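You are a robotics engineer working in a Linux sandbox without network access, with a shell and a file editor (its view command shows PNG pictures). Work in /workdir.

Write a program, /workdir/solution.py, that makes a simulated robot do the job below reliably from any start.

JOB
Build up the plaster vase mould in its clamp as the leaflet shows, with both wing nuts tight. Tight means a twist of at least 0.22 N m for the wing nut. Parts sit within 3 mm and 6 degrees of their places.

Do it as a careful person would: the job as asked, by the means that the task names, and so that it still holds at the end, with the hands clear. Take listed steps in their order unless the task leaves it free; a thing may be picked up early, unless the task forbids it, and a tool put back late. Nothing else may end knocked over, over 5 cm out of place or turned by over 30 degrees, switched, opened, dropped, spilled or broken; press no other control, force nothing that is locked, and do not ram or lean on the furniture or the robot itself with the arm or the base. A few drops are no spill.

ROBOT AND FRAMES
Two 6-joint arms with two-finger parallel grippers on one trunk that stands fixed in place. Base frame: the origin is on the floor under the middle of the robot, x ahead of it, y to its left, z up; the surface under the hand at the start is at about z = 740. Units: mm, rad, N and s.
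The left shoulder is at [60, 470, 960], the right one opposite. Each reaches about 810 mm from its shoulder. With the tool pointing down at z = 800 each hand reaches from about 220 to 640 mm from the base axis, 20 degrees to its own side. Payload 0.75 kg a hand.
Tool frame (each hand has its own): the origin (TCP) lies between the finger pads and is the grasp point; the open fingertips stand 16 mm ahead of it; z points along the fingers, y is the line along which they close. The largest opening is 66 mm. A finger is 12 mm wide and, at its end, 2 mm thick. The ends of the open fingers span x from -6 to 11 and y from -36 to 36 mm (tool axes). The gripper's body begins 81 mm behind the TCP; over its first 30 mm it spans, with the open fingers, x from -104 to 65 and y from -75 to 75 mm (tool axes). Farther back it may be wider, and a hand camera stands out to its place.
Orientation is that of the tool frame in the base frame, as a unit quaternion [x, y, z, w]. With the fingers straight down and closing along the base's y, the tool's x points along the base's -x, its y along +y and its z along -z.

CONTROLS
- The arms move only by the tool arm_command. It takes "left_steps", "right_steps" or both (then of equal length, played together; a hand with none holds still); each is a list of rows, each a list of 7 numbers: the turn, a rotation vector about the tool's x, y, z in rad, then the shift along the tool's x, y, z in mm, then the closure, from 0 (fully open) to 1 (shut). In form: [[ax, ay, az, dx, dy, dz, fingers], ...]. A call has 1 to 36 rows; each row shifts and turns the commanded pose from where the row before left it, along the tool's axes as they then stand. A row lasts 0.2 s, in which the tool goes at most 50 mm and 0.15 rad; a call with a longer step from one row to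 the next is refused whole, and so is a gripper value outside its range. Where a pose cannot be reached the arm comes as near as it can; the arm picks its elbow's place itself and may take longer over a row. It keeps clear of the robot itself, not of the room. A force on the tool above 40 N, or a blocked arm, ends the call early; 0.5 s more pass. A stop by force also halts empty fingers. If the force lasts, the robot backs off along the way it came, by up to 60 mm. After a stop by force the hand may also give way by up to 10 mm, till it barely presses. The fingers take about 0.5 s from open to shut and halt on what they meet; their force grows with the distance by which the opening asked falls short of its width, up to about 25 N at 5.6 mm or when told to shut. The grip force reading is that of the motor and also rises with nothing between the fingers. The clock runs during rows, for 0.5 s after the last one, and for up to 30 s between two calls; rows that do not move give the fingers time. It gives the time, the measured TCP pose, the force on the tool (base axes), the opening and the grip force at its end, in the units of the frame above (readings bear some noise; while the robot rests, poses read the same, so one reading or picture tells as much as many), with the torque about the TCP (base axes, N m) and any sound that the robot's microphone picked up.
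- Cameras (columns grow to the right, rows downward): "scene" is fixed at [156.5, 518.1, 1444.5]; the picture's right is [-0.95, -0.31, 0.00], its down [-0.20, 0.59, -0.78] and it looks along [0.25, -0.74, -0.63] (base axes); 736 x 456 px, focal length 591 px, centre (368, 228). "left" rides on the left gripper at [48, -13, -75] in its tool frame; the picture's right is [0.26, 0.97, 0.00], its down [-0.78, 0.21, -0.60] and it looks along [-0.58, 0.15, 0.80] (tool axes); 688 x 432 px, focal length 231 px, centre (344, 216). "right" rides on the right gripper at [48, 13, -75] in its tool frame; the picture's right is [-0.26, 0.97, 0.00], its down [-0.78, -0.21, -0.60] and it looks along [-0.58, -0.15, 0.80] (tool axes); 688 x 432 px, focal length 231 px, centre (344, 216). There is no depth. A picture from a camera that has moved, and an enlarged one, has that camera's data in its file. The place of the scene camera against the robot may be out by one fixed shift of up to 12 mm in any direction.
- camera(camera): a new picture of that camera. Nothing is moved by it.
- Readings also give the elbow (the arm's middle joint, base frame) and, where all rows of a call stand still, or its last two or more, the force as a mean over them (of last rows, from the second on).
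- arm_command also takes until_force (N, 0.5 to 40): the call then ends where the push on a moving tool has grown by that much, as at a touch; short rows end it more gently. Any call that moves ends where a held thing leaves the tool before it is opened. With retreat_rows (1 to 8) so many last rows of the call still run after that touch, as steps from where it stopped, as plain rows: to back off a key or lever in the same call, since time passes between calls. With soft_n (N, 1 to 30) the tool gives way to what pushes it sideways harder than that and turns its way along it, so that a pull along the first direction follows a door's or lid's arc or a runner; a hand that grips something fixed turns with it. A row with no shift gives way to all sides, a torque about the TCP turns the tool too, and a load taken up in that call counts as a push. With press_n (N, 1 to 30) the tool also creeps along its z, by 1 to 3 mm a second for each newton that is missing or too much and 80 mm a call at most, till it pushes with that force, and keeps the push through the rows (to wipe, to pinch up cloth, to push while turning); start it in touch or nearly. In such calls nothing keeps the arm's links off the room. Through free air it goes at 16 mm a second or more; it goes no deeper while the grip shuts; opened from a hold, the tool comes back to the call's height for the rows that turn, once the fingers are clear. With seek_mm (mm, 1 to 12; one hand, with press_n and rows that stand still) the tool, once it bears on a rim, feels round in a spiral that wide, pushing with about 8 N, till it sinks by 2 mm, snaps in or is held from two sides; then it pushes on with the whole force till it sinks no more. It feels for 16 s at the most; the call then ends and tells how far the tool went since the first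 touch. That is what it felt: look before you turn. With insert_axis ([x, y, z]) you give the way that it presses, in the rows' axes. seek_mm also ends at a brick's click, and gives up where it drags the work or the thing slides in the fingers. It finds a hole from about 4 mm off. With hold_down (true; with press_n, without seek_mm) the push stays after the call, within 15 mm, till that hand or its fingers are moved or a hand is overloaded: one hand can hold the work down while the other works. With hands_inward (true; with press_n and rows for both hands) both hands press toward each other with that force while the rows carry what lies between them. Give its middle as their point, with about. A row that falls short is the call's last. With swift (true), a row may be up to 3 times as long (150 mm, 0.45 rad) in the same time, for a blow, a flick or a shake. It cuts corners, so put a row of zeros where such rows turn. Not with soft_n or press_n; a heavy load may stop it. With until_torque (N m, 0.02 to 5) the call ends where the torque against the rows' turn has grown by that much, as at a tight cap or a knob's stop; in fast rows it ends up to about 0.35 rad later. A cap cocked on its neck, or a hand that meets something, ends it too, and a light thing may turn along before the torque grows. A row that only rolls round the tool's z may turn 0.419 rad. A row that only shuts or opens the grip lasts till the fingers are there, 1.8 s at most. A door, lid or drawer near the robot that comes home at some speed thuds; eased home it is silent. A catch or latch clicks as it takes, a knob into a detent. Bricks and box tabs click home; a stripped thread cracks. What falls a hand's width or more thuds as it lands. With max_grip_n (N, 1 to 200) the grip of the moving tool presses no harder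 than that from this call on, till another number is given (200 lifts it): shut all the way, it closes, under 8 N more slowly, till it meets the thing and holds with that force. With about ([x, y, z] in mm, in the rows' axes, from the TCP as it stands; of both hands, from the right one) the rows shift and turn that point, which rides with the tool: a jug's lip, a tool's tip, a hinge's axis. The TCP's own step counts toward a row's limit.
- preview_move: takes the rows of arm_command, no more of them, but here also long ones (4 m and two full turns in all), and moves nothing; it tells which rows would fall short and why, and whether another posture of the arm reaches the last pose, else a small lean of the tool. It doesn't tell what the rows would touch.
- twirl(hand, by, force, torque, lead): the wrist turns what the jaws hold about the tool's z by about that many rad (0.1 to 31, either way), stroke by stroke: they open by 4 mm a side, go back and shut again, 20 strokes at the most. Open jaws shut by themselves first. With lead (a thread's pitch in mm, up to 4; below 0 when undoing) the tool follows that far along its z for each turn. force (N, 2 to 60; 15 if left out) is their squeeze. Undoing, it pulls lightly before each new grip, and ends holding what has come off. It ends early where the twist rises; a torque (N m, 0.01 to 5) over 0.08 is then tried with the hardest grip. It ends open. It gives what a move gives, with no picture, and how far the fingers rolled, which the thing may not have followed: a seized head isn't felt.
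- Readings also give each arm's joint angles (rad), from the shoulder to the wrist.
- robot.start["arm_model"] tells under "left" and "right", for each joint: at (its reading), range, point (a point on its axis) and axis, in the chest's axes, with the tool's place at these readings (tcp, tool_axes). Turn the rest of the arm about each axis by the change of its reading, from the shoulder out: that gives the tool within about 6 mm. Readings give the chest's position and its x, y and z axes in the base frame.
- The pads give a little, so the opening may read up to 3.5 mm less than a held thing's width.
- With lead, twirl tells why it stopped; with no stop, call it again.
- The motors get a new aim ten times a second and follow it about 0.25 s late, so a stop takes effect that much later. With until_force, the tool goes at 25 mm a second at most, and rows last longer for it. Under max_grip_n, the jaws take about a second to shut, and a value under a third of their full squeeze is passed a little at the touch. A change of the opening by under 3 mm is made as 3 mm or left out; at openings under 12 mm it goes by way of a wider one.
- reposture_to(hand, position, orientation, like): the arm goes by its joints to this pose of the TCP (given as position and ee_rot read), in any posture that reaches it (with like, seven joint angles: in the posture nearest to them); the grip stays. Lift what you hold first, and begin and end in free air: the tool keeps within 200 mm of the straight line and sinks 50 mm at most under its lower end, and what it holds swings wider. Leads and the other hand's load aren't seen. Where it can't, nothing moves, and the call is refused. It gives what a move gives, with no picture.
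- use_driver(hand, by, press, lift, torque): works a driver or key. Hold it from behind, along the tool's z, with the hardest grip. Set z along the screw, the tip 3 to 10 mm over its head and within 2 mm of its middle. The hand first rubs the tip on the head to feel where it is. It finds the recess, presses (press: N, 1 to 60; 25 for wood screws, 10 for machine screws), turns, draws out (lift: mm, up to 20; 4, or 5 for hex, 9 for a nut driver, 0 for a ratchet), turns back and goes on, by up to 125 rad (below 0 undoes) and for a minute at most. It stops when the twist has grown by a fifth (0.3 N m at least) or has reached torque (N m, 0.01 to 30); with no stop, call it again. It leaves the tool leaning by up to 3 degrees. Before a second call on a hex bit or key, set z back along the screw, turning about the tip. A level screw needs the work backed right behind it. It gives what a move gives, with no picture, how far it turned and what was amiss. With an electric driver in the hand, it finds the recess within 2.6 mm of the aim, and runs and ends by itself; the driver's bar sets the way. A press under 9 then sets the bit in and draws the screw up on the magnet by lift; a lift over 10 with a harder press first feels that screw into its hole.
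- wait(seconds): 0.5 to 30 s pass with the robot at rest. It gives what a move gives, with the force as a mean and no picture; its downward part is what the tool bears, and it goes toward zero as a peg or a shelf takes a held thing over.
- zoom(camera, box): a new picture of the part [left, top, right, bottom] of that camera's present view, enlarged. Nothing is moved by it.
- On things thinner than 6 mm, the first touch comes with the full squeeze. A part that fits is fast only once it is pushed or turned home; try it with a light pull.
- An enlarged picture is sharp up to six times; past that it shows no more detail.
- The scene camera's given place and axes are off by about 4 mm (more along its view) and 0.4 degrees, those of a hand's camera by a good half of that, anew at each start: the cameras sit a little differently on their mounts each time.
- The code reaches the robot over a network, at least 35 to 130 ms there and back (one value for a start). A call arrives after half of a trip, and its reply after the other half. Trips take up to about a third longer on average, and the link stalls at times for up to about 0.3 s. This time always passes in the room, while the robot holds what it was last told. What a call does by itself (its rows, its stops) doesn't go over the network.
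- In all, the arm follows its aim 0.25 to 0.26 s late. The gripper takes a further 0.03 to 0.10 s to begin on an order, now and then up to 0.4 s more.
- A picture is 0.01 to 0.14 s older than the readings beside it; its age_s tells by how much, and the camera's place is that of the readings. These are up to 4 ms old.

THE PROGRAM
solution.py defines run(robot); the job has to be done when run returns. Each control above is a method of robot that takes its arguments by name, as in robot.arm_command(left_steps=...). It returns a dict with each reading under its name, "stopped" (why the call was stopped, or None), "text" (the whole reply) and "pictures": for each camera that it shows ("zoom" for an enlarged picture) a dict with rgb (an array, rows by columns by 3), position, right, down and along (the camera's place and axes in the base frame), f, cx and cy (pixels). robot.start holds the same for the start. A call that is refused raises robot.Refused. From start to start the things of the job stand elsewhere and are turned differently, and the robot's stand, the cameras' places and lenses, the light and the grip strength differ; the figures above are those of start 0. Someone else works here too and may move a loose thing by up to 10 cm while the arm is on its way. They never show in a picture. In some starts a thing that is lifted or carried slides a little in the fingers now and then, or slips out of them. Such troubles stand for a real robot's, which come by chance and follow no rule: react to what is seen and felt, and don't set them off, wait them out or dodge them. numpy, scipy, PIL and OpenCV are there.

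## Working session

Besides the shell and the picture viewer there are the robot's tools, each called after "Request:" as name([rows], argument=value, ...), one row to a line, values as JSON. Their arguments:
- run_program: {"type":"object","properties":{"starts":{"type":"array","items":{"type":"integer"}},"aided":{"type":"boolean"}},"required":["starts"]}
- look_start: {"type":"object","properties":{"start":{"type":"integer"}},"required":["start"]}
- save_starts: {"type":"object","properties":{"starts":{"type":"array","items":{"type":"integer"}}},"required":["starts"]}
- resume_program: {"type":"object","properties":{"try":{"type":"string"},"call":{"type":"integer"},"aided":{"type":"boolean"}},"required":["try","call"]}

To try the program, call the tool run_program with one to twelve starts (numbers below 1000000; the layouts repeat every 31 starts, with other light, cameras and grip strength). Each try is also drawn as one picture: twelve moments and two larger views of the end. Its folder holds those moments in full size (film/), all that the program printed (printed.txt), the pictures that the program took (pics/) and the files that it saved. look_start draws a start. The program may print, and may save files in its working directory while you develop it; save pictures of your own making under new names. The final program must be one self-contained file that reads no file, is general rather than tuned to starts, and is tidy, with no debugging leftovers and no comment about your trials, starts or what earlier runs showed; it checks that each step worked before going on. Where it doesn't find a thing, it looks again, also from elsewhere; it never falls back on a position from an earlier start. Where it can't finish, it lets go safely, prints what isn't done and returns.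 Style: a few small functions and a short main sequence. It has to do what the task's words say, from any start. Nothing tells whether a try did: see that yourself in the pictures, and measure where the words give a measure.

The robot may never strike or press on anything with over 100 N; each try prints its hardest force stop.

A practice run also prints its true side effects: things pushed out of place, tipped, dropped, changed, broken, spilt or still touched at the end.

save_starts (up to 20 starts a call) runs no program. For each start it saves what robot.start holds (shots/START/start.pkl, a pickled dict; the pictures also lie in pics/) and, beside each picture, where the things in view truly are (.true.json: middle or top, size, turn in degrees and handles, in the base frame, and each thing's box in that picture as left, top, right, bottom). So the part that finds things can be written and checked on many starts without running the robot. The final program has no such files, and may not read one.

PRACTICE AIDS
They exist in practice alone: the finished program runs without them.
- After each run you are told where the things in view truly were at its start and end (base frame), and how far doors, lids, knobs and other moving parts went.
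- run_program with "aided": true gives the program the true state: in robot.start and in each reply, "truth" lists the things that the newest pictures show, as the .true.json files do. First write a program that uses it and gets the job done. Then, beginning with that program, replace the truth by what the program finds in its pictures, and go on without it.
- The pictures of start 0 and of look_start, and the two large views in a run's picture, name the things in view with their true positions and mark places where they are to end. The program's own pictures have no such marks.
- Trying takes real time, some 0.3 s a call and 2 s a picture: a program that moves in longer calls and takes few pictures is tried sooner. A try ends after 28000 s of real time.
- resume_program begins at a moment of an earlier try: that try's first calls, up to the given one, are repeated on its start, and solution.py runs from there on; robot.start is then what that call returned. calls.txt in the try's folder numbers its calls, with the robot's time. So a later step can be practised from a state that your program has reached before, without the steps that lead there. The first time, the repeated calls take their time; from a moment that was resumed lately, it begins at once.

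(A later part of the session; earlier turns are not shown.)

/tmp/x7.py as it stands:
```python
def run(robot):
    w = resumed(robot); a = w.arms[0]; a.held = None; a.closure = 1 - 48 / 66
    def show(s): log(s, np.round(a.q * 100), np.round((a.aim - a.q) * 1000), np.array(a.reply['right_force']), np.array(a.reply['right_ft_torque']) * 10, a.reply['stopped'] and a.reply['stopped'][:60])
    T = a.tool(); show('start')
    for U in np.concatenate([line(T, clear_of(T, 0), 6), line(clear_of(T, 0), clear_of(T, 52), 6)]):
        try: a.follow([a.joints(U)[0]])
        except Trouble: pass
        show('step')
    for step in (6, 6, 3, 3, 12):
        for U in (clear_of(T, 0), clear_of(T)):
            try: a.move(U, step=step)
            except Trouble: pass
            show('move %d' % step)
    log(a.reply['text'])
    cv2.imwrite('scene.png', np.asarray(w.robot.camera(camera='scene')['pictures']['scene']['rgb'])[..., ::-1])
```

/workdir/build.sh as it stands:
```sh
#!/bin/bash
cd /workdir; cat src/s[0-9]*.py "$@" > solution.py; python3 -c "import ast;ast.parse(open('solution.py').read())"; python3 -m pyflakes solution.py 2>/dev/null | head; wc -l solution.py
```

```bash
cd /workdir; cat src/s7_plan.py
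```

```text
# --------------------------------------------------------------- planning

Grasp = collections.namedtuple("Grasp", "pose width opening use cost")


def grasps(point, yaws, leans, width, opening, depth=5, use="final", cost=0, frame=np.eye(4)):
    """Grasps whose fingertips go down to a point, with the lowest depth mm of their pads centred on it.
    The fingers close across the heading yaw and lean along it. use is "final" if the grasp may put the
    thing in its place and take it out, "wide" if it leaves a gap to the part beside that place, "give" if
    it leaves room for the other hand, "level" if it suits only a thing that has not rolled, else "shift"."""
    outline = np.array([[-16.1, 0, -24], [-1.7, 0, 16.44], [8, 0, 16.44], [16.1, 0, -24]])
    found = []
    for lean in turn(Y, PI - np.array(leans) * DEG):
        x, _, z = apply(lean, sample(outline[:-1], outline[1:], .5)[0]).T
        x = x[z < z.min() + depth]
        tips = shift(-(x.min() + x.max()) / 2, 0, -z.min()) @ lean
        poses = frame @ shift(*point) @ turn(Z, np.array(yaws) * DEG) @ tips
        found += [Grasp(T, width, opening, use, cost) for T in poses]
    return found


def half_grasps():
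    """By the flat faces beside the neck, leaning away from the keys; for a far half also askew. With a
    finger in the neck, a half can be taken from against the other one."""
    found = grasps((0, 22, 62), (0, 180), range(-10, 11, 5), 27, 41, 9, cost=14)
    found += grasps((0, 22, 66), (0, 180), (-20, -15, 15, 20, 25), 28, 41, 6, cost=24)
    for side, way in itertools.product((-1, 1), repeat=2):
        found += grasps((17 * side, 18.6, 61), [90 - 90 * way], side * way * np.arange(0, 49, 6), 37, 52, 14, "wide")
    askew = [a for a in itertools.product((0, -15, 15, -30, 30), (0, -14, 14, -28, 28, -35, 35)) if norm(a) < 39]
    for (x, side), way, (yaw, tilt) in itertools.product(((-17, -1), (-17, 1), (17, 1)), (-1, 1), askew):
        frame = shift(x, 18.6, 58) @ turn(Z, yaw * DEG) @ turn(X, tilt * DEG)
        found += grasps((0, 0, 0), [90 - 90 * way], side * way * np.array([14, 22, 30, 39, 48]), 37,
                        OPEN if yaw or tilt else 52, 14, "shift", 1 + abs(yaw) / 2 + abs(tilt), frame)
    return found


def band_grasps():
    """Across a lug, leaning away from the mould. To shift it, also leaning the other way, or from
    the lug's end to the inside of the wall."""
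    found = []
    for y, way in itertools.product((-1, 1), repeat=2):
        found += grasps((0, 52 * y, 3), [90 * y * way], way * np.arange(-40, -9, 5), 13, 30, cost=5 * (way < 0))
        found += grasps((0, 55 * y, 5), [90 * y * way], way * np.arange(-4, 21, 8), 13, 30, use="shift", cost=5)
        found += grasps((0, 49.5 * y, 4), [90 - 90 * way], LEANS, 22, 38, 10, "shift", 6)
    return found


def bar_grasps():
    """Across its middle; to shift it, also tilted or nearer to an end."""
    found = [g for opening in (64, 56)
             for g in grasps((0, 0, 2.8), (0, 180), range(-36, 37, 4), 46, opening, cost=(64 - opening) / 4)]
    for x, tilt in itertools.product((0, -25, 25, -50, 50), (0, -8, 8)):
        frame, cost = shift(x, 0, 2.8 + .4 * abs(tilt)) @ turn(X, tilt * DEG), 4 + abs(x) / 4 + abs(tilt)
        found += grasps((0, 0, 0), (0, 180), LEANS, 46, 56, 5, "shift", cost, frame)
    return found


def nut_grasps():
    """Across the wing tips from above; for a lying nut also by the hub's ends, or across it."""
    lying = functools.partial(grasps, depth=7, frame=inv(LYING))
    across = [g for side in (-1, 1) for yaw in (44, 54, 64) for g in lying(
        (5 * side, -9.7, 2), (side * yaw, side * yaw + 180), LEANS, 32, 48,
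        depth=13, use="level", cost=7 + abs(yaw - 54) / 3)]
    return [*grasps((0, 0, 8), (-90, 90), range(-28, 29, 4), 38, 54, 10),
            *lying((0, -5.5, 5.5), (0, 180), range(-21, 22, 7), 11, 24, use="give"),
            *lying((0, -5.5, 5.5), (0, 180), (-42, -35, -28, 28, 35, 42), 11, 24, use="shift", cost=3),
            *lying((0, -5.5, 9), (-20, 20, 160, 200), LEANS, 14, 30, use="shift", cost=8),
            *lying((0, -16, 2.5), (-90, 90), LEANS, 38, 54, use="level", cost=2),
            *lying((0, -16, 2.5), (-90, 90), (-50, -45, -40, 40, 45, 50), 38, 54, use="level", cost=4),
            *across]


def rough_nut_grasps():
    """Any hold on a lying nut from any side, also tilted and off its middle: enough to get it out of a corner."""
    found = []
    for aside, tilt, yaw in itertools.product((0, -14, 14), (0, -16, 16), AROUND):
        opening, cost = OPEN if aside else 48, 12 + abs(aside) / 2 + abs(tilt) / 3
        middle = inv(LYING) @ shift(0, -9, 1.5 + opening / 2 * abs(np.sin(tilt * DEG)))
        frame = middle @ turn(Z, yaw * DEG) @ shift(y=aside) @ turn(X, tilt * DEG)
        found += grasps((0, 0, 0), [0], range(-54, 55, 6), 30, opening, 9, "level", cost, frame)
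    return found


AROUND, LEANS = range(0, 360, 15), range(-42, 43, 7)
GRASPS = {
    "foot piece": grasps((0, 0, 17.4), AROUND, LEANS, 36, 56),
    "mould half": half_grasps(),
    "band": band_grasps(),
    "collar": grasps((0, 0, 12), AROUND, LEANS, 54, OPEN, 6),
    "bar": bar_grasps(),
    "wing nut": nut_grasps() + rough_nut_grasps()}
BODY, LEAFLET, FENCE = body_shape(), leaflet_shape(), fence_shape()


def surroundings(world):
    """(shape, pose) of what stands round the work."""
    if world.clamp.pose is None:
        return []
    centre = shift(*world.clamp.pose[:3, 3])
    return [(LEAFLET, centre @ world.leaflet), (FENCE, centre)]


def obstacles(world, but=()):
    """The same for all that stands in a hand's way."""
    lying = [t for t in world.things if t.pose is not None and not t.holder and t not in but]
    return [(t.shape, t.pose) for t in lying] + surroundings(world)


def hand(T, opening):
    return [(finger_shape(opening), T), (BODY, T)]


def clearance(shape, T, others, limit=25.0):
    """For each pose of a shape, its distance from the nearest of the others, if under limit."""
    gaps = np.full(len(T), limit)
    for other, U in others:
        M = inv(U) @ T
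        middle = apply(M, shape.middle[None])[:, 0]
        near = norm(middle - middle.clip(other.low, other.high), axis=1) < shape.radius + limit
        if near.any():
            gaps[near] = np.min([gaps[near], other.gaps(apply(M[near], shape.wire), limit),
                                 shape.gaps(apply(inv(M[near]), other.wire), limit)], 0)
    return gaps


def stand_clearance(points):
    """How far rows of points keep from the room that the robot reserves for its own stand."""
    return (points[..., ::2] - [185, 833]).max(-1).min(-1)


def arm_clearance(arm, T, others, opening=OPEN):
    """The same for the gripper's body and the forearm, and with the table and the robot's stand."""
    _, elbow, wrist, _, read = arm.frames(arm.joints(T)[0])
    forearm = np.linspace(elbow[:, :3, 3], wrist[:, :3, 3], 16, axis=1)
    return np.min([*(shape.gaps(apply(inv(U), forearm), 75) - 50 for shape, U in others),
                   clearance(BODY, T, others), BODY.lowest(T),
                   stand_clearance(apply(read, BODY.wire)) + 11,
                   stand_clearance(apply(read, finger_shape(opening).wire)) + 1], 0)


def clear_of(T, up=40):
    """The pose from which the fingers come in to a grasp at T."""
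    return shift(z=up) @ T @ shift(z=-15)


def strain(arm, T, margin=1.0):
    """How awkward it is to work at the tool poses T; infinite if the arm cannot."""
    costs = np.full(T.shape[:-2], np.inf)
    upright = (T[..., 2, 2] < -.6) & (BODY.lowest(T) > 0)
    if not upright.any():
        return costs
    q, possible = arm.joints(T[upright])
    q, upright[upright] = q[possible], possible
    F, cost = arm.forward(q), 8 * (1 + T[upright][:, 2, 2])
    possible = stand_clearance(apply(F, np.vstack(BODY.corners))) > -12
    for q in (q, arm.inverse(clear_of(F))):
        room = np.minimum(q - arm.low, arm.high - q)
        possible &= (room > margin * np.array([0, .02, .1, .1, .05, .1])).all(-1)
        cost += 2.5 * (np.maximum(0, 1 - room / [.3, .1, .5, 2.2, .4, .5]) ** 2).sum(-1)
    costs[upright] = np.where(possible, cost, np.inf)
    return costs


def crowding(arm, opening, T, others, finger_room):
    """The cost of what stands near the hand while it works at T."""
    T = np.array([T, clear_of(T, 0), clear_of(T, 20), clear_of(T)])
    gap = min(arm_clearance(arm, T, others, opening).min() + 2, clearance(finger_shape(opening), T, finger_room).min())
    return max(0, 40 / (gap + 1) - 2) if gap > 1 else np.inf


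def front_edge(world):
    return world.clamp.pose[0, 3] - 240


def only_shifts(world, thing, grasp):
    return thing in world.nuts and grasp.cost > 4


def free_spots(world, thing, others, gap):
    """Poses on the table in which a thing could be set down; a nut that is only shifted also as it is held."""
    clamp, rests = world.clamp.pose[:2, 3], list(thing.rests[:2])
    if thing.holder and only_shifts(world, thing, thing.holder.grasp):
        as_held = shift(*-world.where(thing)[:3, 3]) @ world.where(thing)
        rests.append(shift(z=-apply(as_held, thing.shape.wire)[:, 2].min()) @ as_held)
    points = lattice(clamp + [[-195, -195], [101, 261]], 1.9 * gap, TABLE)
    T = (shift(*points.T)[:, None] @ turn(Z, np.arange(12) * PI / 6)).reshape(-1, 4, 4)
    T = np.concatenate([T @ rest for rest in rests])
    T = T[apply(T, thing.shape.wire)[..., 0].min(1) > front_edge(world) + 5]
    return np.random.default_rng(0).permutation(T[clearance(thing.shape, T, others, gap) == gap])[:900]


def air_spots(giver):
    """Poses in which one hand can hold a nut out to the other."""
    facing = turn(Z, PI * (giver.sign < 0)) @ turn(X, PI / 4) @ turn(Z, np.array([-25, 0, 25]) * DEG)
    return [T for x, z in itertools.product((320, 370), (850, 940)) for T in shift(x, 0, z) @ facing]


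def cheapest(leave, arrive, goal, first):
    """The best chain of (stop, option) pairs from stop 0 to a goal, by way of one of the first stops."""
    value = np.where(goal, 0, np.inf)
    for _ in range(4):
        onward = arrive + value[:, None]
        value = np.where(goal, 0, (leave + onward.min(0)).min(1))
    chain, stop = [], 0
    while not goal[stop]:
        allowed = onward if chain else np.where(first[:, None], onward, np.inf)
        total = leave[stop] + allowed.min(0)
        if not np.isfinite(total.min()) or len(chain) > 10:
            return []
        chain += [(stop, total.argmin()), (allowed[:, total.argmin()].argmin(), total.argmin())]
        stop = chain[-1][0]
    return chain


def rules(world, thing, stops, options):
    """Extra costs of leaving each stop with each option, and of arriving there. The table's edge is shunned."""
    place, kind, giver = (np.array(column)[:, None] for column in zip(*stops))
    brink = np.maximum(0, front_edge(world) + 130 - place[..., 0, 3]) / 18
    use, sign = np.array([g.use for _, g in options]), np.array([arm.sign for arm, _ in options])
    takes, gives = (use == "final") & (sign == -giver), (use == "give") & (sign == giver)
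    leave = np.where(giver, takes, (kind == "start") & (not thing.holder) | (kind == "table") & (use != "level"))
    arrive = np.where(kind == "air", gives, (kind == "table") | (kind == "goal") & np.isin(use, ["final", "wide"]))
    if thing.holder:
        leave[:, -1] = kind[:, 0] == "start"
    extra = [12 + g.cost + 30 * (g.use == "level" and thing.disturbed and not thing.holder) for _, g in options]
    return np.where(leave, extra, np.inf), np.where(arrive, brink + 6 * thing.relays * (kind == "table"), np.inf)


def worthwhile(world, thing):
    """The (arm, grasp) pairs to plan with: the plain ones, and a few awkward ones that get at the thing."""
    def gets_at(arm, grasp, T):
        fingers = finger_shape(grasp.opening)
        return (fingers.lowest(T) > .3 and clearance(fingers, T[None], [(thing.shape, thing.pose)])[0] > -1
                and crowding(arm, grasp.opening, T, others, others) < np.inf)

    others, plain, awkward = obstacles(world, [thing]), [], []
    for grasp in sorted(GRASPS[thing.name], key=lambda grasp: grasp.cost):
        (awkward if grasp.use in ("shift", "level") and grasp.cost >= 4 else plain).append(grasp)
    plain = [(arm, grasp) for grasp in plain for arm in world.arms]
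    if thing.holder:
        return [*plain, (thing.holder, thing.holder.grasp._replace(pose=inv(thing.pose), cost=0))]
    T = np.reshape([entry(thing.pose, grasp) for grasp in awkward], (-1, 4, 4))
    reached = np.argwhere(np.transpose([strain(arm, T) for arm in world.arms]) < np.inf)
    found = ((world.arms[side], awkward[k]) for k, side in reached if gets_at(world.arms[side], awkward[k], T[k]))
    return [*plain, *itertools.islice(found, 20)]


Leg = collections.namedtuple("Leg", "arm grasp end kind room")


def plan(world, thing, direct=True, ahead=()):
    """The first leg of the best way to bring a thing to its seat, by way of the table or the other hand if
    need be; unless direct it leads to the table, clear of the (shape, pose) that will be there (ahead).
    Gives the arm, the grasp, the thing's pose at the leg's end, the kind of that stop, and the room
    that the whole way needs."""
    holder, options = thing.holder, worthwhile(world, thing)
    now, loose = obstacles(world, [thing]), obstacles(world, [thing, *(t for t in world.things if t.placed)])
    stops = [(world.where(thing), "start", holder.sign if holder and holder.grasp.use == "give" else 0)]
    stops += [(T, "goal", 0) for T in thing.seat.on() @ thing.seat.places]
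    if thing in world.nuts:
        stops += [(T, "air", arm.sign) for arm in world.arms for T in air_spots(arm)]

    def tool(stop, k):
        return stops[stop][0] @ options[k][1].pose if stop else entry(stops[0][0], options[k][1])

    def crowded(stop, k, k_before):
        (place, kind, giver), (arm, grasp) = stops[stop], options[k]
        others = now + [(shape, U) for shape, U in ahead if shape.colour and kind != "start"]
        if giver == -arm.sign:
            others += hand(tool(stop, k_before), options[k_before][1].width)
        if kind == "start" and finger_shape(grasp.opening).lowest(tool(stop, k)) < .3:
            return np.inf
        seated = kind == "goal" or kind == "start" and thing.placed and grasp.use == "final"
        extra = 2 * grasp.cost * (kind == "goal")
        if kind == "goal" and thing in world.nuts:
            extra += min(strain(arm, (place @ turn(Z, -.8) @ grasp.pose)[None], .5)[0], 30)
        return extra + crowding(arm, grasp.opening, tool(stop, k), others, loose if seated else others)

    for gap in (0, 20.0, 9.0)[not direct:]:
        stops += [(T, "table", 0) for T in free_spots(world, thing, now + list(ahead), gap)] if gap else []
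        places, kind, _ = (np.array(column) for column in zip(*stops))
        leave, arrive = rules(world, thing, stops, options)
        cost, wanted, checked = np.full(leave.shape, np.inf), np.isfinite(np.minimum(leave, arrive)), set()
        for k, (arm, grasp) in enumerate(options):
            T = np.concatenate([[tool(0, k)], places[1:] @ grasp.pose])
            cost[wanted[:, k], k] = strain(arm, T[wanted[:, k]]) + 1
        if holder:
            cost[1:, -1], cost[0, -1] = strain(holder, T[1:], .2), 0
            checked.add((0, len(options) - 1))
        first = direct | (kind == "table")
        while not checked.issuperset(chain := cheapest(leave + cost, arrive + cost, kind == "goal", first)):
            for pair, before in zip(chain, [(0, -1), *chain]):
                cost[pair] += 0 if pair in checked else crowded(*pair, before[1]) - 1
            checked.update(chain)
        if chain and (gap or sum(cost[pair] for pair in chain) < 9 * len(chain)):
            needed = [(thing.shape, stops[stop][0]) for stop, _ in chain[1::2]]
            needed += [part for pair in chain for part in hand(tool(*pair), options[pair[1]][1].opening)]
            return Leg(*options[chain[1][1]], *stops[chain[1][0]][:2], needed)
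    raise NoWay(f"found no way to move the {thing.name}")


def entry(T, grasp):
    """The tool pose in which the open fingers come round a thing at T. A level grasp ignores how a nut has rolled."""
    if grasp.use == "level" and abs(T[2, 2]) < .8:
        x, y, _ = apply(T, np.array([[0, 0, 11]]))[0]
        T = shift(x, y, TABLE) @ turn(Z, np.arctan2(T[0, 2], -T[1, 2])) @ shift(y=11) @ LYING
    return T @ grasp.pose


def eased(length):
    """Fractions of a way, slow at both ends, one for each row."""
    return (1 - np.cos(np.linspace(0, PI, int(np.ceil(length / 22)) + 2))) / 2


def rising(arm, q, height, slant):
    """Joint path that raises the hand from q and draws it in by a slant, or more where the arm would be too short."""
    T, wrist = arm.forward(q), arm.frames(q)[2][:3, 3] - arm.base[:3, 3]
    up, out = height * eased(height), norm(wrist[:2])
    reach = np.sqrt(np.maximum(max(norm(wrist), 590) ** 2 - (wrist[2] + up) ** 2, 0))
    path = arm.inverse(shift(*np.outer(wrist[:2] / out, np.minimum(reach - out, -slant * up)), up) @ T)
    return np.clip(path, np.minimum(arm.low, q), np.maximum(arm.high, q))


def room(world, arm, T):
    """For each tool pose, how far the hand and what it holds keep from all else."""
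    other, opening = world.other(arm), round(arm.width if arm.held else OPEN * (1 - arm.closure))
    others = obstacles(world) + hand(other.tool(), other.width)
    gaps = [arm_clearance(arm, T, others, opening) + 5]
    for shape, U in [(finger_shape(opening), T)] + ([(arm.held.shape, T @ arm.held.pose)] if arm.held else []):
        gaps += [clearance(shape, U, others), shape.lowest(U)]
    return np.min(gaps, 0)


def route(world, arm, q):
    """Joint paths to q: up and across, as high as the hand has to go, and then down. None if there is no clear way."""
    def rated(path, escape=False):
        gaps = room(world, arm, arm.tool(path))
        return path, ((25 - gaps) ** 2).sum() / 10 + 1e4 * (gaps.min() < (min(0, gaps[0] - 2) if escape else 0))

    @functools.cache
    def lift(at_end, height):
        straight, slanting = (rated(rising(arm, q if at_end else arm.q, height, slant), True) for slant in (0, .35))
        return straight if straight[1] < slanting[1] + 40 else slanting

    best = None, 1e4
    for i, j in sorted(itertools.product((0, 40, 80, 130, 190), repeat=2), key=sum):
        cost = (i + j) / 4
        if cost < best[1] and (cost := cost + lift(False, i)[1] + lift(True, j)[1]) < best[1]:
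            up, down = lift(False, i)[0], lift(True, j)[0]
            turned = down[-1] - up[-1]
            across, more = rated(up[-1] + turned * eased(norm(turned * [600, 600, 400, 250, 250, 250]))[:, None])
            if cost + more < best[1]:
                best = ([*up[1:-1], *across], list(down[-2::-1]) * (j > 0)), cost + more
    return best[0]


def draw_out(world, arm):
    """Takes the hand a little way from what is too near or overhangs it."""
    steps = np.vstack([np.zeros(3), [0, 0, 30], *(ring(r, z, n=12) for r in (15, 30, 45) for z in (0, 20))])
    half_way, T = shift(*steps.T / 2) @ arm.tool(), shift(*steps.T) @ arm.tool()
    merit = np.minimum(room(world, arm, T), 12) + np.minimum(room(world, arm, half_way), 6) - norm(steps, axis=1) / 15
    arm.move(T[np.argmax(merit - 99 * ~arm.joints(T)[1])], step=4)


def ways(world, arm, T):
    q, possible = arm.joints(T)
    if not possible:
        raise Trouble(f"the {arm.side} arm does not reach")
    paths = route(world, arm, q)
    if paths is None:
        draw_out(world, arm)
        paths = route(world, arm, q)
    if paths is None:
        raise Trouble(f"found no clear way for the {arm.side} arm")
    return paths


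def travel(world, arm, T):
    over, down = ways(world, arm, T)
    arm.follow(over + down)
```

```bash
cd /workdir; sed -n 1,345p src/s8_skills.py
```

```text
# ---------------------------------------------------------------- looking

def look(world, arm, anew=None):
    """Takes a picture with an arm's camera and learns from it. Returns which things were there."""
    arm.view = View(world.robot.camera(camera=arm.side)["pictures"][arm.side])
    world.moved(arm)
    return world.see(arm, anew)


def park(world, arm):
    T = shift(230, 400 * arm.sign, 1080) @ turn(Y, PI)
    if norm((arm.tool() - T)[:3, 3]) > 70:
        travel(world, arm, T)


def call_up(world, arm):
    """Gets the other arm out of this one's way, unless it is holding something out."""
    if not world.other(arm).held:
        park(world, world.other(arm))


def view_from(world, arm, point, yaw, distance=370):
    """Points the camera past the open fingers at a place, leaning as far as the reach demands.
    Returns whether it got there."""
    eye = arm.lens[:3, 3] + distance * np.array([-.2, .05 * arm.sign, .98])
    T = shift(*point) @ turn(Z, yaw) @ turn(Y, PI - np.arange(-5, 36, 5) * DEG) @ shift(*-eye)
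    cost = strain(arm, T) + (25 - arm_clearance(arm, T, obstacles(world)))
    if cost.min() < 20:
        with contextlib.suppress(Trouble):
            call_up(world, arm)
            arm.closure = 0.0
            travel(world, arm, T[cost.argmin()])
            return True
    return False


def bench(world):
    """The part of the table on which things may lie."""
    return world.clamp.pose[:2, 3] + [[-260, -330], [200, 330]]


def find_clamp(world):
    zone = np.array([[300, -300], [700, 250]])
    for y, arm in itertools.product((-30, -130, 70), world.arms):
        if view_from(world, arm, (470, y, TABLE), -45 * DEG * arm.sign, 400):
            look(world, arm)
            T, score = search(world, world.clamp, [Shot(world, arm, zone)], zone)
            world.put(world.clamp, T @ turn(Z, PI * (np.sin(heading(T)) < 0)), [40, 40, .1, .05, .05, 10])
            spread = np.array([6, 6, 1e3, 9, 9, .04])
            world.learn(world.relative(arm, world.clamp)[1], np.diag(spread ** -2), np.zeros(6))
            if world.measure(arm, world.clamp) and world.clamp.support > .65:
                return
            world.clamp.pose = None
    raise Trouble("the clamp was not found")


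def locate(world, thing, shots, zone):
    """Searches pictures for a thing; it stays as it was thought to be if they do not show it."""
    before, thing.pose = thing.pose, None
    T, score = search(world, thing, shots, zone)
    U, rival = search(world, thing, shots, zone, fallen=True) if thing.disturbed and score < .42 else (T, 0)
    thing.pose = before
    if rival > max(.36, score + .08):
        world.put(thing, U, [4, 4, 3, 4, 4, 4])
    elif score > .32:
        world.put(thing, T, thing.on_table(4))
    return thing.pose is not before


def find_leaflet(world, shots):
    """Measures how much room the leaflet leaves behind the clamp."""
    x, y, yaw = np.mgrid[110:220:2, -71:-38:4, -6:6.1:1.5].reshape(3, -1)
    T = shift(x, y) @ turn(Z, yaw * DEG)
    found, shown = sum(shot.votes(LEAFLET, shift(*world.clamp.pose[:3, 3]) @ T, 100, 2) for shot in shots)
    score = found / (shown + 20)
    if score.max() > .5:
        world.leaflet = T[score.argmax()]


def survey(world, turned=0.0):
    """Looks over the table from both sides and searches for the things that are lost."""
    shots = []
    for arm in world.arms:
        for x, y, yaw in ((0, 0, -45), (-140, 190, 0), (90, 190, 0), (-20, 200, -60)):
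            if view_from(world, arm, world.clamp.pose[:3, 3] + [x, y * arm.sign, 0], yaw * DEG * arm.sign + turned):
                look(world, arm)
                shots.append(Shot(world, arm, bench(world)))
    if not shots:
        return
    for thing in world.things:
        if thing.pose is None:
            locate(world, thing, shots, bench(world))
    for shot in shots:
        shot.focus(world, "plaster")
    find_leaflet(world, shots)


def search_for_lost(world):
    """Looks over the table, each time from other sides, till all things are found."""
    for turned in (0, .4, -.4, None):
        lost = [thing for thing in world.things if thing.pose is None]
        if lost and turned is None:
            raise Trouble(f"the {lost[0].name} was not found")
        for thing in lost:
            thing.placed = False
        if lost:
            survey(world, turned)


def locate_near(world, arm, thing, reach):
    """Searches an arm's last picture round the place where a thing lay."""
    zone = thing.pose[:2, 3] + [[-reach], [reach]]
    return (locate(world, thing, [Shot(world, arm, bench(world))], zone) and world.measure(arm, thing)
            and clearance(thing.shape, thing.pose[None], surroundings(world))[0] > -10)


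def misfit(thing):
    """The nearest place in a thing's seat, and its offset from there: sideways, upwards, tilt and turn."""
    places = thing.seat.on() @ thing.seat.places
    k = abs(wrap(heading(places) - heading(thing.pose))).argmin()
    v = vector(inv(places[k]) @ thing.pose)
    return places[k], np.array([norm(v[:2]), abs(v[2]), norm(v[3:5]) / DEG, abs(v[5]) / DEG * (len(places) < 3)])


def fit_in_seat(world, arm, thing):
    """Fits a thing in the clamp. It is taken to lie right down in it, unless the picture shows it tipped."""
    place, wide = misfit(thing)[0], [3, 3, 5, 8, 8, 3]
    if thing in world.nuts:
        turned = shift(*place[:2, 3], thing.pose[2, 3]) @ turn(Z, heading(thing.pose) + np.arange(6) * PI / 6)
        return world.choose(arm, thing, [(T, [.7, .7, 4, 1.5, 1.5, 12], 0) for T in turned])

    def level():
        return shift(*thing.pose[:2, 3], place[2, 3]) @ turn(Z, heading(thing.pose)), [4, 4, .3, .3, .3, 3], .3

    tipped = [place @ shift(z=12) @ turn(axis, angle) for axis in (X, Y) for angle in (-.35, .35)]
    there = world.choose(arm, thing, [level(), *((T, wide, 0) for T in (thing.pose, *tipped))])
    return world.choose(arm, thing, [level()]) if misfit(thing)[1][2] < 3.5 else there


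def inspect(world, thing, yaws=(-45, 0, -80)):
    """Looks at a thing in the clamp from above, from one of some sides."""
    thought, middle = thing.pose, apply(thing.pose, thing.shape.middle[None])[0]
    for arm, yaw in itertools.product(sorted(world.arms, key=lambda a: norm(a.tool()[:3, 3] - middle)), yaws):
        if view_from(world, arm, middle, yaw * DEG * arm.sign, 270):
            world.put(thing, thought, [3, 3, 5, 8, 8, 3])
            look(world, arm)
            thing.pose = thought
            if fit_in_seat(world, arm, thing):
                return
    thing.pose = None
    raise Trouble(f"the {thing.name} does not show in the clamp")


def find_again(world, arm, thing):
    """Checks a thing's pose from close by; someone may have moved it."""
    world.loosen(thing, [1.5, 1.5, 0, 0, 0, 1.5])
    if look(world, arm)[thing] and thing.support > .6:
        return
    world.doubt(arm)
    thing.disturbed = True
    if thing.placed:
        inspect(world, thing)
    elif not thing.holder and not locate_near(world, arm, thing, 130):
        thing.pose = None
    raise Trouble(f"the {thing.name} is not where it was")


def try_swings(world, arm, thing, before):
    """Fits a held thing as if it had swung far round between the pads, and takes that if it fits much better."""
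    swings = shift(*TIPS) @ turn(Y, np.arange(-60, 61, 15) * DEG) @ shift(*-TIPS)
    swung = [*swings @ before, *swings @ thing.pose]
    world.choose(arm, thing, [(thing.pose, [2, .6, 2, 2, 6, 2], .5), *((T, [5, 2, 5, 4, 8, 4], 0) for T in swung)])


def check_hold(world, arm, slide=.5):
    """Measures how the held thing sits in the fingers. Returns how far it has moved in them, or None
    if it does not show there. A nut that is only being shifted may sit anyhow."""
    thing, before = arm.held, arm.held.pose
    if only_shifts(world, thing, arm.grasp):
        return 0 if arm.width > 4 else None
    for spread, enough in ((slide, .6), (4, .5)):
        world.loosen(thing, spread * np.array([1, .3, 1, 1, 3, 1]))
        hidden = look(world, arm, thing if spread > slide else None)[thing] is None
        if arm.width > 4 and not hidden and spread > slide and thing.support < .7:
            try_swings(world, arm, thing, before)
        if arm.width > 4 and (hidden or thing.support > enough):
            return norm(apply(thing.pose, thing.shape.wire) - apply(before, thing.shape.wire), axis=1).max()
    return None


def confirm_hold(world, arm, slide=.5):
    moved = check_hold(world, arm, slide)
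    if moved is None:
        raise Trouble(f"the {arm.held.name} does not show in the fingers")
    if moved > 8:
        raise Slid(f"the {arm.held.name} has slid in the fingers")


# --------------------------------------------------------------- handling

def reach_for(world, arm, thing, grasp):
    """Brings the open fingers round a thing. Returns whether they got there."""
    call_up(world, arm)
    arm.closure = 1 - grasp.opening / OPEN
    travel(world, arm, clear_of(entry(world.where(thing), grasp)))
    find_again(world, arm, thing)
    arm.move(clear_of(entry(world.where(thing), grasp), 15))
    find_again(world, arm, thing)
    T = entry(world.where(thing), grasp)
    arm.move(clear_of(T, 0), T @ shift(z=-10))
    arm.trim(T @ shift(z=-10), TIPS, [1.5, 1.5, 3, .04, .04, .04])
    if norm(arm.offset(T @ shift(z=-10), TIPS)[:3]) > 6:
        return False
    arm.move(T, step=4)
    return True


def grips(world, thing, grasp, width):
    """Whether the fingers have closed on a thing well enough to lift it. Any hold will do to shift a nut.
    A half that is taken askew turns towards the pads with each try, and is only lifted askew in the end."""
    if grasp.use == "shift" and thing in world.halves:
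        return -6.5 < width - grasp.width < 1.2 + thing.misses ** 2
    return width > 4 if only_shifts(world, thing, grasp) else -6.5 < width - grasp.width < 5 + grasp.cost


def pick(world, arm, thing, grasp):
    """Takes a thing from where it lies, or from the other hand."""
    giver, placed = thing.holder, thing.placed
    if reach_for(world, arm, thing, grasp):
        T, lay = arm.tool(), world.where(thing)
        arm.grip(0)
        world.jostle(1.5 * placed)
        if grips(world, thing, grasp, arm.width):
            arm.held, arm.grasp, thing.disturbed, thing.placed = thing, grasp, True, False
            world.put(thing, inv(T) @ lay, [1.5, 1, 1.5, 2.5, 6, 3], arm)
            world.loosen(thing, [0] * 6 + [min(20, 2 * grasp.cost) * (grasp.use != "final")], T[2, :3])
            if giver:
                giver.held = None
                giver.grip(giver.width + 10)
                giver.move(giver.tool() @ shift(z=-50), step=5)
                park(world, giver)
            arm.move(shift(z=30) @ arm.tool(), step=6)
            if check_hold(world, arm) is not None or giver:
                if clearance(thing.shape, world.where(thing)[None], surroundings(world))[0] < 6:
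                    draw_out(world, arm)
                return
            arm.move(T, step=4, touching=True)
            world.put(thing, lay, thing.on_table(3))
    let_go(arm, grasp.opening)
    thing.disturbed, thing.placed, thing.misses = True, placed, thing.misses + 1
    world.loosen(thing, thing.on_table(5))
    find_again(world, arm, thing)
    raise Trouble(f"the fingers missed the {thing.name}")


def carry(world, arm, place):
    """Takes the held thing to a pose. It may swing or slide on the way, so it is looked at before it goes down."""
    for path in filter(None, ways(world, arm, place @ inv(arm.held.pose))):
        arm.follow(path)
        confirm_hold(world, arm)


def let_go(arm, opening):
    """Opens the fingers and backs out."""
    arm.held = None
    arm.grip(min(opening, OPEN))
    T = arm.tool()
    arm.move(clear_of(T, 0), clear_of(T), step=6)


def set_down(world, arm, spot):
    """Puts the held thing on the table, and looks where it has stayed."""
    thing = arm.held
    try:
        carry(world, arm, shift(z=30) @ spot)
    except Trouble as trouble:
        if isinstance(trouble, Slid) or arm.width < 4:
            raise
        travel(world, arm, shift(z=30) @ spot @ inv(thing.pose))
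    T = spot @ inv(thing.pose)
    T = shift(z=max(0, 1 - finger_shape(arm.width + 12).lowest(T))) @ T
    arm.move(shift(z=8) @ T)
    arm.trim(shift(z=8) @ T, TIPS, [4, 4, 3, .02, .02, .06], 3)
    arm.sink((arm.tool() - T)[2, 3] + 1)
    world.put(thing, spot, thing.on_table(3.5))
    thing.relays += 1
    let_go(arm, arm.width + 12)
    if not look(world, arm)[thing] or thing in world.nuts:
        if not locate_near(world, arm, thing, 40):
            thing.pose = None


def nearby_spot(world, arm):
    """A free spot that a hand can reach with what it holds."""
    thing, others = arm.held, obstacles(world)
    spots = free_spots(world, thing, others, 9.0)
    T = spots @ inv(thing.pose)
    cost = strain(arm, T, .2) + norm((T - arm.tool())[:, :2, 3], axis=1) / 50 - clearance(thing.shape, spots, others)
    tried = np.argsort(cost)[:min(60, np.isfinite(cost).sum())]
    cost = cost[tried] + [crowding(arm, arm.grasp.opening, U, others, others) for U in T[tried]]
    if not np.isfinite(cost).any():
        raise Trouble(f"found no spot for the {thing.name}")
    return spots[tried[cost.argmin()]]


def put_aside(world, thing):
    """Sets a thing down nearby, if a hand holds it."""
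    for _ in range(4):
        try:
            if thing.holder:
                set_down(world, thing.holder, nearby_spot(world, thing.holder))
        except Trouble as trouble:
            note(trouble)
            recover(world, thing)
    if thing.holder:
        raise Trouble(f"the {thing.name} cannot be put down")


Seat = collections.namedtuple("Seat", "on places rim throat slack tolerance aside", defaults=[0])


def line_up(world, arm, target):
    """Brings the held thing to rest just over its seat's rim, so that it will sink through the tool pose target()."""
    thing, seat, size, slack = arm.held, arm.held.seat, arm.held.shape.radius, arm.held.seat.slack
    within = [slack, slack, 2, max(.015, .7 / size), max(.015, .7 / size), 1.4 * slack / size]

    def above():
        return arm.tool(arm.raised(arm.joints(target())[0], seat.rim + 4 - seat.throat))

    arm.move(shift(z=6) @ above())
    confirm_hold(world, arm)
    arm.move(above(), step=3)
    for _ in range(3):
        arm.trim(above(), thing.pose[:3, 3], within, 6)
        confirm_hold(world, arm, .2)
        if abs(arm.offset(above(), thing.pose[:3, 3]) / within).max() < 1.6:
            break
    arm.settle(1)


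def finger_gap(world, arm):
    """The room that a finger needs between the held half and the one in the clamp."""
    if arm.grasp.use != "wide" or not any(half.placed for half in world.halves):
        return 0
```

```bash
cd /workdir; sed -n '346,$p' src/s8_skills.py; cat src/s9_main.py
```

```text
    tip = apply(inv(arm.held.pose), finger_shape(arm.width).wire)[:, 2].min()
    return min(4.5 + .45 * (80 - tip), FARTHEST_BACK - 2.3)


def insert(world, arm, goal):
    """Lowers the held thing into its seat and lets go. It meets the seat at the height seat.rim above
    its place, and at seat.throat it has to be within seat.slack."""
    thing, seat, gap = arm.held, arm.held.seat, finger_gap(world, arm)
    place, aside = inv(seat.on()) @ goal, max(seat.aside, gap)
    underside = thing.shape.wire[thing.shape.wire[:, 2] < thing.shape.low[2] + .1]

    def target(up, out):
        return shift(z=up) @ seat.on() @ place @ shift(y=out) @ inv(thing.pose)

    def heights():
        return apply(inv(seat.on() @ place) @ world.where(thing), underside)[:, 2]

    def sink_to(height):
        arm.sink(heights().mean() - height)
        world.jostle(.6)
        check_hold(world, arm)

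    def bed_in():
        """Returns whether the thing is down, and not so far back that it would topple."""
        for _ in range(3):
            T = arm.tool(arm.raised(arm.joints(target(0, gap))[0], 3))
            arm.move(T, step=2, touching=True)
            arm.trim(T, thing.pose[:3, 3], [.7, .7, 2.5, .02, .02, .015], 5)
            sink_to(-1.5)
            if norm(arm.offset(target(0, gap), thing.pose[:3, 3])[:2]) < (1.6 if gap else seat.tolerance / 2):
                break
        return heights().mean() < 3.5 and (inv(seat.on() @ place) @ world.where(thing))[1, 3] < FARTHEST_BACK

    carry(world, arm, target(seat.rim + 22, aside + 3 * seat.aside) @ thing.pose)
    for guess in shift(*np.vstack([np.zeros((2, 3)), ring(2.5 * seat.slack, 0, n=5)[[0, 2, 4, 1, 3]]]).T):
        line_up(world, arm, lambda: guess @ target(seat.throat, aside))
        if thing in world.nuts:
            if start_thread(world, arm):
                return leave_in_place(world, arm)
        else:
            sink_to(max(2, seat.rim - 9))
            if heights().mean() < seat.rim - 3 and heights().max() < seat.rim - 1 and bed_in():
                return leave_in_place(world, arm, cramped=gap > 0)
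        arm.move(shift(z=max(0, seat.rim + 8 - heights().mean())) @ arm.tool(), touching=True)
    raise Trouble(f"the {thing.name} does not go into its place")


def leave_in_place(world, arm, cramped=False):
    """Lets go of a thing in its seat. Where it is cramped, the hand first stops pressing, so that it does not drop."""
    if cramped:
        arm.follow(arm.raised(arm.q, [.3]), touching=True)
    world.jostle(1.5 if arm.held in world.halves else .5)
    world.put(arm.held, world.where(arm.held), [1.5, 1.5, 1.5, 1, 1, 2])
    arm.held.placed = True
    let_go(arm, arm.width + (4 if cramped else 12))


def pushes(opening):
    """Tool poses that touch the back of a half low down, with nothing but a fingertip."""
    angles = np.arange(12) * PI / 6
    leans = turn(Z, angles)[:, None] @ turn(Y, np.array([20, 30, 40, 48]) * DEG)
    T = (leans[:, :, None] @ turn(Z, angles) @ turn(Y, PI) @ shift(z=-16.44)).reshape(-1, 4, 4)
    _, y, z = np.moveaxis(apply(T, finger_shape(opening).wire), -1, 0)
    tip, rest = np.where(z < 8, y, np.inf).min(1), np.where((z > 15) & (z < 80), y, np.inf).min(1)
    return (shift(0, 40 - tip, 9 - z.min(1)) @ T)[rest > tip + 1]


def push_home(world, half, gap):
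    """Pushes a half along the foot piece up to its place. Returns whether a hand could get behind it."""
    def tool(push, out):
        return misfit(half)[0] @ shift(y=out) @ push

    others, ways_in = obstacles(world), pushes(14)
    options = [(cost, arm, push) for arm in world.arms for cost, push in
               zip(strain(arm, tool(ways_in, 0)) + strain(arm, tool(ways_in, gap + 12)), ways_in) if cost < np.inf]
    options = [(cost + 3 * crowding(arm, 14, tool(push, gap + 12), others, others), arm, push)
               for cost, arm, push in sorted(options, key=lambda option: option[0])[:60]]
    cost, arm, push = min(options, key=lambda option: option[0], default=(np.inf,) * 3)
    if cost < np.inf:
        call_up(world, arm)
        arm.closure = 1 - 14 / OPEN
        travel(world, arm, clear_of(tool(push, gap + 12), 20))
        look(world, arm)
        arm.move(tool(push, gap + 10), step=5)
        look(world, arm)
        arm.move(tool(push, 3), step=2, touching=True)
        arm.trim(tool(push, 1), FINGER_END, [.6, 3, 3, .05, .05, .05], 5)
        arm.move(tool(push, 12), clear_of(tool(push, 12), 20), step=4, touching=True)
        world.put(half, misfit(half)[0], [1, 1, .3, .3, .3, 2])
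        world.jostle(2)
    return cost < np.inf


def draw_home(world, half):
    """Takes a half with one finger in its neck, and draws it along the foot piece up to its place."""
    def rated(arm, grasp):
        T = half.pose @ grasp.pose
        return strain(arm, T[None])[0] + crowding(arm, grasp.opening, T, others, loose) + grasp.cost, arm, grasp

    place, others = misfit(half)[0], obstacles(world, [half])
    loose = obstacles(world, [thing for thing in world.things if thing.placed])
    options = [rated(arm, grasp) for arm in world.arms for grasp in GRASPS[half.name] if grasp.use == "final"]
    cost, arm, grasp = min(options, key=lambda option: option[0])
    if cost < np.inf and reach_for(world, arm, half, grasp):
        arm.grip(0)
        along = place[:3, 1]
        T = shift(*along * (along @ (place @ grasp.pose - arm.tool())[:3, 3])) @ arm.tool()
        arm.move(T, step=1, touching=True)
        arm.trim(T, TIPS, [.6, 2, 3, .05, .05, .03], 5)
        let_go(arm, arm.width + 12)
        world.put(half, place, [1, 1, .3, .3, .3, 2])
        world.jostle(2)


def slide_home(world):
    """Slides up to its place that half which stands farthest back from it."""
    gaps = {half: (inv(misfit(half)[0]) @ half.pose)[1, 3] for half in world.halves if half.placed}
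    half, gap = max(gaps.items(), key=lambda item: item[1])
    if 1.8 < gap < 22 and misfit(half)[1][2] < 5 and not push_home(world, half, gap):
        draw_home(world, half)


def sits(world, thing, ease):
    """Whether a thing is right in its place, a half after sliding it home. In doubt it is seen from another side."""
    for yaws in [(-45, 0, -80), (-80, 0, -45)] * (1 + (thing in world.halves)):
        if thing in world.halves:
            slide_home(world)
        inspect(world, thing, yaws)
        if thing in world.nuts or (misfit(thing)[1] < [min(thing.seat.tolerance + ease, 3), 2.8, 3.5, 4]).all():
            return True
    return False


def recover(world, thing):
    """After trouble: notes whether the thing has left the fingers. It may have stayed in its seat."""
    arm = thing.holder
    if arm and arm.width < 4:
        world.put(thing, world.where(thing), [3] * 6)
        thing.placed = (misfit(thing)[1][:2] < [12, 50]).all()
        thing.pose = misfit(thing)[0] if thing.placed else None
        with contextlib.suppress(Trouble):
            let_go(arm, OPEN)


def find_plan(world, thing, ahead=()):
    with contextlib.suppress(NoWay):
        return plan(world, thing, not ahead, ahead)
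    return None


def make_room(world, thing):
    """Looks afresh at a thing for which no way was found, and moves aside what blocks it."""
    if thing.holder:
        put_aside(world, thing)
    elif not thing.placed:
        thing.pose = None
    search_for_lost(world)
    if find_plan(world, thing):
        return
    loose = [t for t in world.things[1:] if t is not thing and not t.placed]
    for other in loose + world.halves[1:] * (thing is world.halves[0]):
        lay, other.pose = other.pose, None
        leg, other.pose = find_plan(world, thing), lay
        if leg and find_plan(world, other, leg.room):
            return bring(world, other, leg.room)
    raise Trouble(f"found no way to move the {thing.name}")


def bring(world, thing, ahead=()):
    """Puts a thing in its seat, unless it sits there; returns how often it was set in. If it is not its turn
    yet, only moves it clear of what will be there first (ahead), to where it can be had afterwards."""
    direct, troubles, seatings, blocked = not ahead, 0, 0, False
    for _ in range(40):
        search_for_lost(world)
        if blocked and not ahead:
            make_room(world, thing)
        try:
            if thing.placed and not ahead and sits(world, thing, abs(seatings - 1) / 2):
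                return seatings
            leg = plan(world, thing, direct, ahead)
            if leg.arm is not thing.holder:
                pick(world, leg.arm, thing, leg.grasp)
            elif leg.kind == "air":
                carry(world, leg.arm, leg.end)
            elif leg.kind == "goal":
                insert(world, leg.arm, leg.end)
                seatings += 1
            else:
                set_down(world, leg.arm, leg.end)
                if ahead:
                    return 0
            direct, blocked = direct or not (ahead or thing.holder), False
        except Slid as trouble:
            note(trouble)
        except Trouble as trouble:
            troubles, blocked = troubles + 1, isinstance(trouble, NoWay)
            recover(world, thing)
            if troubles > 7 or blocked and ahead:
                raise
            note(trouble)
            direct = not ahead and (blocked or not thing.holder or troubles % 2)
    raise Trouble(f"the {thing.name} does not get to its place")


def note(trouble):
    print("Trying again:", trouble)


# --------------------------------------------------------------- screwing

def start_thread(world, arm):
    """Turns the held nut a little way onto its rod, pressing lightly. Returns whether it then resists a pull."""
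    nut = arm.held
    arm.follow(arm.raised(arm.q, -np.arange(2, 11, 2)), touching=True)
    axis = shift(*world.where(nut)[:3, 3])
    path, possible = arm.joints(axis @ turn(Z, -np.arange(1, 11) * 6 * DEG) @ inv(axis) @ shift(z=-2) @ arm.tool())
    possible &= (abs(np.diff([arm.q, *path], axis=0)).max(1) < .3) & (path[:, 2] > min(.42, arm.q[2]))
    path = path[np.logical_and.accumulate(possible)]
    if len(path):
        arm.follow(path, touching=True)
    low = arm.tool()[2, 3]
    with contextlib.suppress(Trouble):
        arm.follow(arm.raised(arm.q, [4, 8]), touching=True)
    if arm.tool()[2, 3] > low + 3.5:
        return False
    arm.follow(arm.raised(arm.q, [-.5]), touching=True)
    return True


def fork_post(world, nut):
    """The arm, and the tilt of its hand, with which a nut is best turned."""
    tilts = turn(Z, np.arange(12) * PI / 6)[:, None] @ turn(Y, np.arange(0, 29, 2) * DEG)
    tilts = (tilts @ turn(Z, -np.arange(12) * PI / 6)[:, None]).reshape(-1, 1, 4, 4)
    T = shift(*nut.pose[:3, 3]) @ tilts @ turn(Y, PI) @ turn(Z, np.arange(4) * PI / 2) @ shift(z=-26)
    cost = np.array([strain(arm, T, .5).min(1) for arm in world.arms]) + 40 * (1 - tilts[:, 0, 2, 2])
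    side, k = np.unravel_index(cost.argmin(), cost.shape)
    return world.arms[side], tilts[k, 0]


def fork_pose(world, arm, nut, tilt):
    """The hand with its fingertips on both sides of the hub, between the wings, rolled well back."""
    height = world.bar.pose[2, 3] + 14 + 6 + 15 * np.sqrt(1 - tilt[2, 2] ** 2)
    T = shift(*nut.pose[:2, 3], height) @ tilt @ turn(Z, heading(nut.pose) + np.array([0, PI])) @ turn(Y, PI)
    T = T @ turn(Z, .25) @ shift(z=-16.44)
    return T[abs(arm.joints(T)[0][:, 5] + 1.3).argmin()]


def wind(arm, torque):
    """Rolls the wrist on to its end, by small steps wherever the twist rises, till the twist passes a torque
    or the fork rides round the nut. Returns the highest twist."""
    peak = 0
    for _ in range(4):
        if peak > .2 or arm.aim[5] > 2.7 or not arm.roll(2.85 - arm.aim[5], until_torque=.15):
            break
        for _ in range(16):
            if peak < torque and arm.aim[5] < 2.95:
                arm.roll(.04)
                peak = max(peak, arm.twist)
    return peak


def stroke(world, arm, nut, tilt, torque):
    """Turns a nut as far as the wrist goes, with the open fingers as a fork. Returns how hard it has resisted."""
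    arm.closure = 1 - 26 / OPEN
    travel(world, arm, fork_pose(world, arm, nut, tilt) @ shift(z=-30))
    find_again(world, arm, nut)
    T = fork_pose(world, arm, nut, tilt)
    arm.move(T @ shift(z=-18), T, step=5, touching=True)
    arm.trim(T, FINGER_END, [1.5, 1.5, 1.5, .06, .06, .15], 4)
    if arm.offset(T, FINGER_END)[2] < -5:
        arm.move(arm.tool() @ shift(z=-30), step=6)
        inspect(world, nut)
        raise Trouble("the fingers did not get between the wings")
    start = arm.q[5]
    twist = wind(arm, torque)
    nut.pose = nut.pose @ turn(Z, -max(0, arm.q[5] - start - .6))
    world.loosen(nut, [.3, .3, .7, .5, .5, 12])
    arm.roll(arm.q[5] - .3 - arm.aim[5])
    arm.send([arm.aim])
    arm.move(arm.tool() @ shift(z=-30), step=6)
    return twist


def screw(world, nut, torque):
    """Runs a nut down onto the bar and tightens it. Returns whether that worked.
    Each time that the nut withstands the fork, a little less twist will do."""
    arm, tilt = fork_post(world, nut)
    call_up(world, arm)
    for _ in range(22):
        try:
            twist = stroke(world, arm, nut, tilt, torque)
            if twist >= torque:
                find_again(world, arm, nut)
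                if (nut.pose - world.bar.pose)[2, 3] < 18.5:
                    return True
            elif twist > FIRM:
                torque = max(FIRM, torque - .015)
        except Trouble as trouble:
            note(trouble)
            if nut.pose is None:
                break
    return False

# ------------------------------------------------------------------- job

def assign_seats(world):
    """Where the parts go, as the leaflet shows. Each follows a share of the offset of those that it stands on."""
    def on(things=(), share=0):
        def base():
            offsets = [(inv(world.clamp.pose) @ t.pose)[:2, 3] for t in things if t.placed and t.pose is not None]
            return world.clamp.pose @ shift(*np.mean(offsets or [[0, 0]], 0) * share)
        return base

    def places(z, count, x=0, first=0):
        return shift(x, 0, z) @ turn(Z, first + np.arange(count) * 2 * PI / count)

    clamp, foot = on(), on([world.foot], [.8, .3])
    world.halves.sort(key=lambda half: -half.pose[0, 3])
    world.nuts.sort(key=lambda nut: nut.pose[1, 3])
    world.foot.seat = Seat(clamp, places(18, 2), 8, 6, .8, 1.6)
    world.halves[0].seat = Seat(foot, places(36, 1, first=PI), 10, 4, .8, 2, 2)
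    world.halves[1].seat = Seat(foot, places(36, 1), 10, 4, .8, 2, 4)
    world.band.seat = Seat(on(world.halves, 1), places(80.5, 2), 36, 36, .8, 2.5)
    world.collar.seat = Seat(on(world.halves, .4), places(108.5, 24), 8, 8, .7, 2)
    world.bar.seat = Seat(clamp, places(138.5, 2), 24, 24, .5, 2.5)
    for nut, x in zip(world.nuts, (-ROD_X, ROD_X)):
        nut.seat = Seat(clamp, places(159, 24, x), 3, 3, .5, 3)


def fetch_forward(world):
    """Moves the later parts out from behind the clamp while the hands can still get at them."""
    stack = [world.foot, *world.halves, world.band, world.collar, world.bar]
    for k, thing in enumerate([*stack[3:], *world.nuts], 3):
        search_for_lost(world)
        ahead = [(t.shape, world.clamp.pose @ t.seat.places[0]) for t in stack[:k]]
        x, y = thing.pose[:2, 3] - world.clamp.pose[:2, 3]
        if x > 50 and abs(y) < 190 and not thing.relays and find_plan(world, thing, ahead):
            with contextlib.suppress(Trouble):
                bring(world, thing, ahead)
            put_aside(world, thing)


def close_mould(world):
    """Sets in the far half, slides the near one against it, and sees that neither has shifted the other."""
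    search_for_lost(world)
    if not find_plan(world, world.halves[0]):
        world.halves.reverse()
        world.halves[0].seat, world.halves[1].seat = world.halves[1].seat, world.halves[0].seat
    for k, half in enumerate(world.halves * 3):
        if not bring(world, half) and k > 1:
            return


def fasten(world, nut, torque):
    for _ in range(3):
        bring(world, nut)
        if screw(world, nut, torque):
            return
    raise Trouble("a wing nut does not get tight")


def build(world):
    find_clamp(world)
    search_for_lost(world)
    assign_seats(world)
    fetch_forward(world)
    bring(world, world.foot)
    fetch_forward(world)
    close_mould(world)
    for thing in world.band, world.collar, world.bar:
        bring(world, thing)
    fasten(world, world.nuts[0], SNUG)
    fasten(world, world.nuts[1], TIGHT)
    fasten(world, world.nuts[0], TIGHT)


def withdraw(world, arm):
    """Puts down what the hand still holds, and takes the hand clear of the work."""
    with contextlib.suppress(Trouble):
        if arm.held:
            put_aside(world, arm.held)
    with contextlib.suppress(Trouble):
        if arm.held:
            arm.move(shift(z=-arm.held.shape.lowest(world.where(arm.held))) @ arm.tool(), until_force=8)
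            let_go(arm, arm.width + 12)
        park(world, arm)


def run(robot):
    world = World(robot)
    try:
        build(world)
        print("The mould is built up in its clamp and both wing nuts are tight.")
    except Exception as trouble:
        missing = ", ".join(thing.name for thing in world.things[1:] if not thing.placed) or "nothing"
        print(f"Not finished: {trouble}. Not in place: {missing}. The wing nuts are not both tight.")
    for arm in world.arms:
        withdraw(world, arm)
```

```bash
cd /workdir; export OMP_NUM_THREADS=1 OPENBLAS_NUM_THREADS=1; cat dev/res.py; cat dev/x7.py; ls runs | tail -20; python3 dev/res.py 041_start97 176 && ./build.sh dev/harness.py dev/state.py dev/x7.py
```

```text
"""res.py RUN CALL: writes dev/state.py with that saved state, for resume_program"""
import pickle,sys,base64,zlib,os
import numpy as np
run,call=sys.argv[1],int(sys.argv[2])
S=pickle.load(open('/workdir/runs/009_start1/log.pkl','rb'))['start']
S={k:v for k,v in S.items() if k not in('truth','text')}; S['pictures']={k:{a:b for a,b in v.items() if a!='rgb'} for k,v in S['pictures'].items()}
f=f'/workdir/runs/{run}/state{call:03d}.pkl'
if not os.path.exists(f): f=f'/workdir/runs/{run}/ov/{call:03d}.pkl'
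blob=base64.b64encode(zlib.compress(pickle.dumps((S,pickle.load(open(f,'rb')))))).decode()
open('/workdir/dev/state.py','w').write(f'''
def resumed(robot):
    import base64, zlib, types
    S, state = pickle.loads(zlib.decompress(base64.b64decode("{blob}")))
    w = World(types.SimpleNamespace(start=S)); restore(w, state); w.robot = Spy(robot); Dbg.world = w
    for a in w.arms:
        a.robot = w.robot; q = a.q; a.read(robot.start)
        if abs(q - a.q).max() > .01: a.aim = a.q + a.sag + a.PLAY * a.way
    return w
''')
def run(robot):
    w = resumed(robot)
    try:
        if w.halves[1].placed: bring(w, w.halves[0]); bring(w, w.halves[1])
        else: bring(w, w.halves[1]); bring(w, w.halves[0])
        log('DONE t%d' % (time.time() - Dbg.t0)); print('DONE')
    except Exception:
        log('FAILED', traceback.format_exc()); print(traceback.format_exc()[-100:])
039_start26
039_start27
039_start28
039_start29
039_start30
040_start23
040_start30
041_start100
041_start101
041_start102
041_start103
041_start54
041_start56
041_start61
041_start93
041_start94
041_start96
041_start97
041_start98
042_start101
2129 solution.py
```

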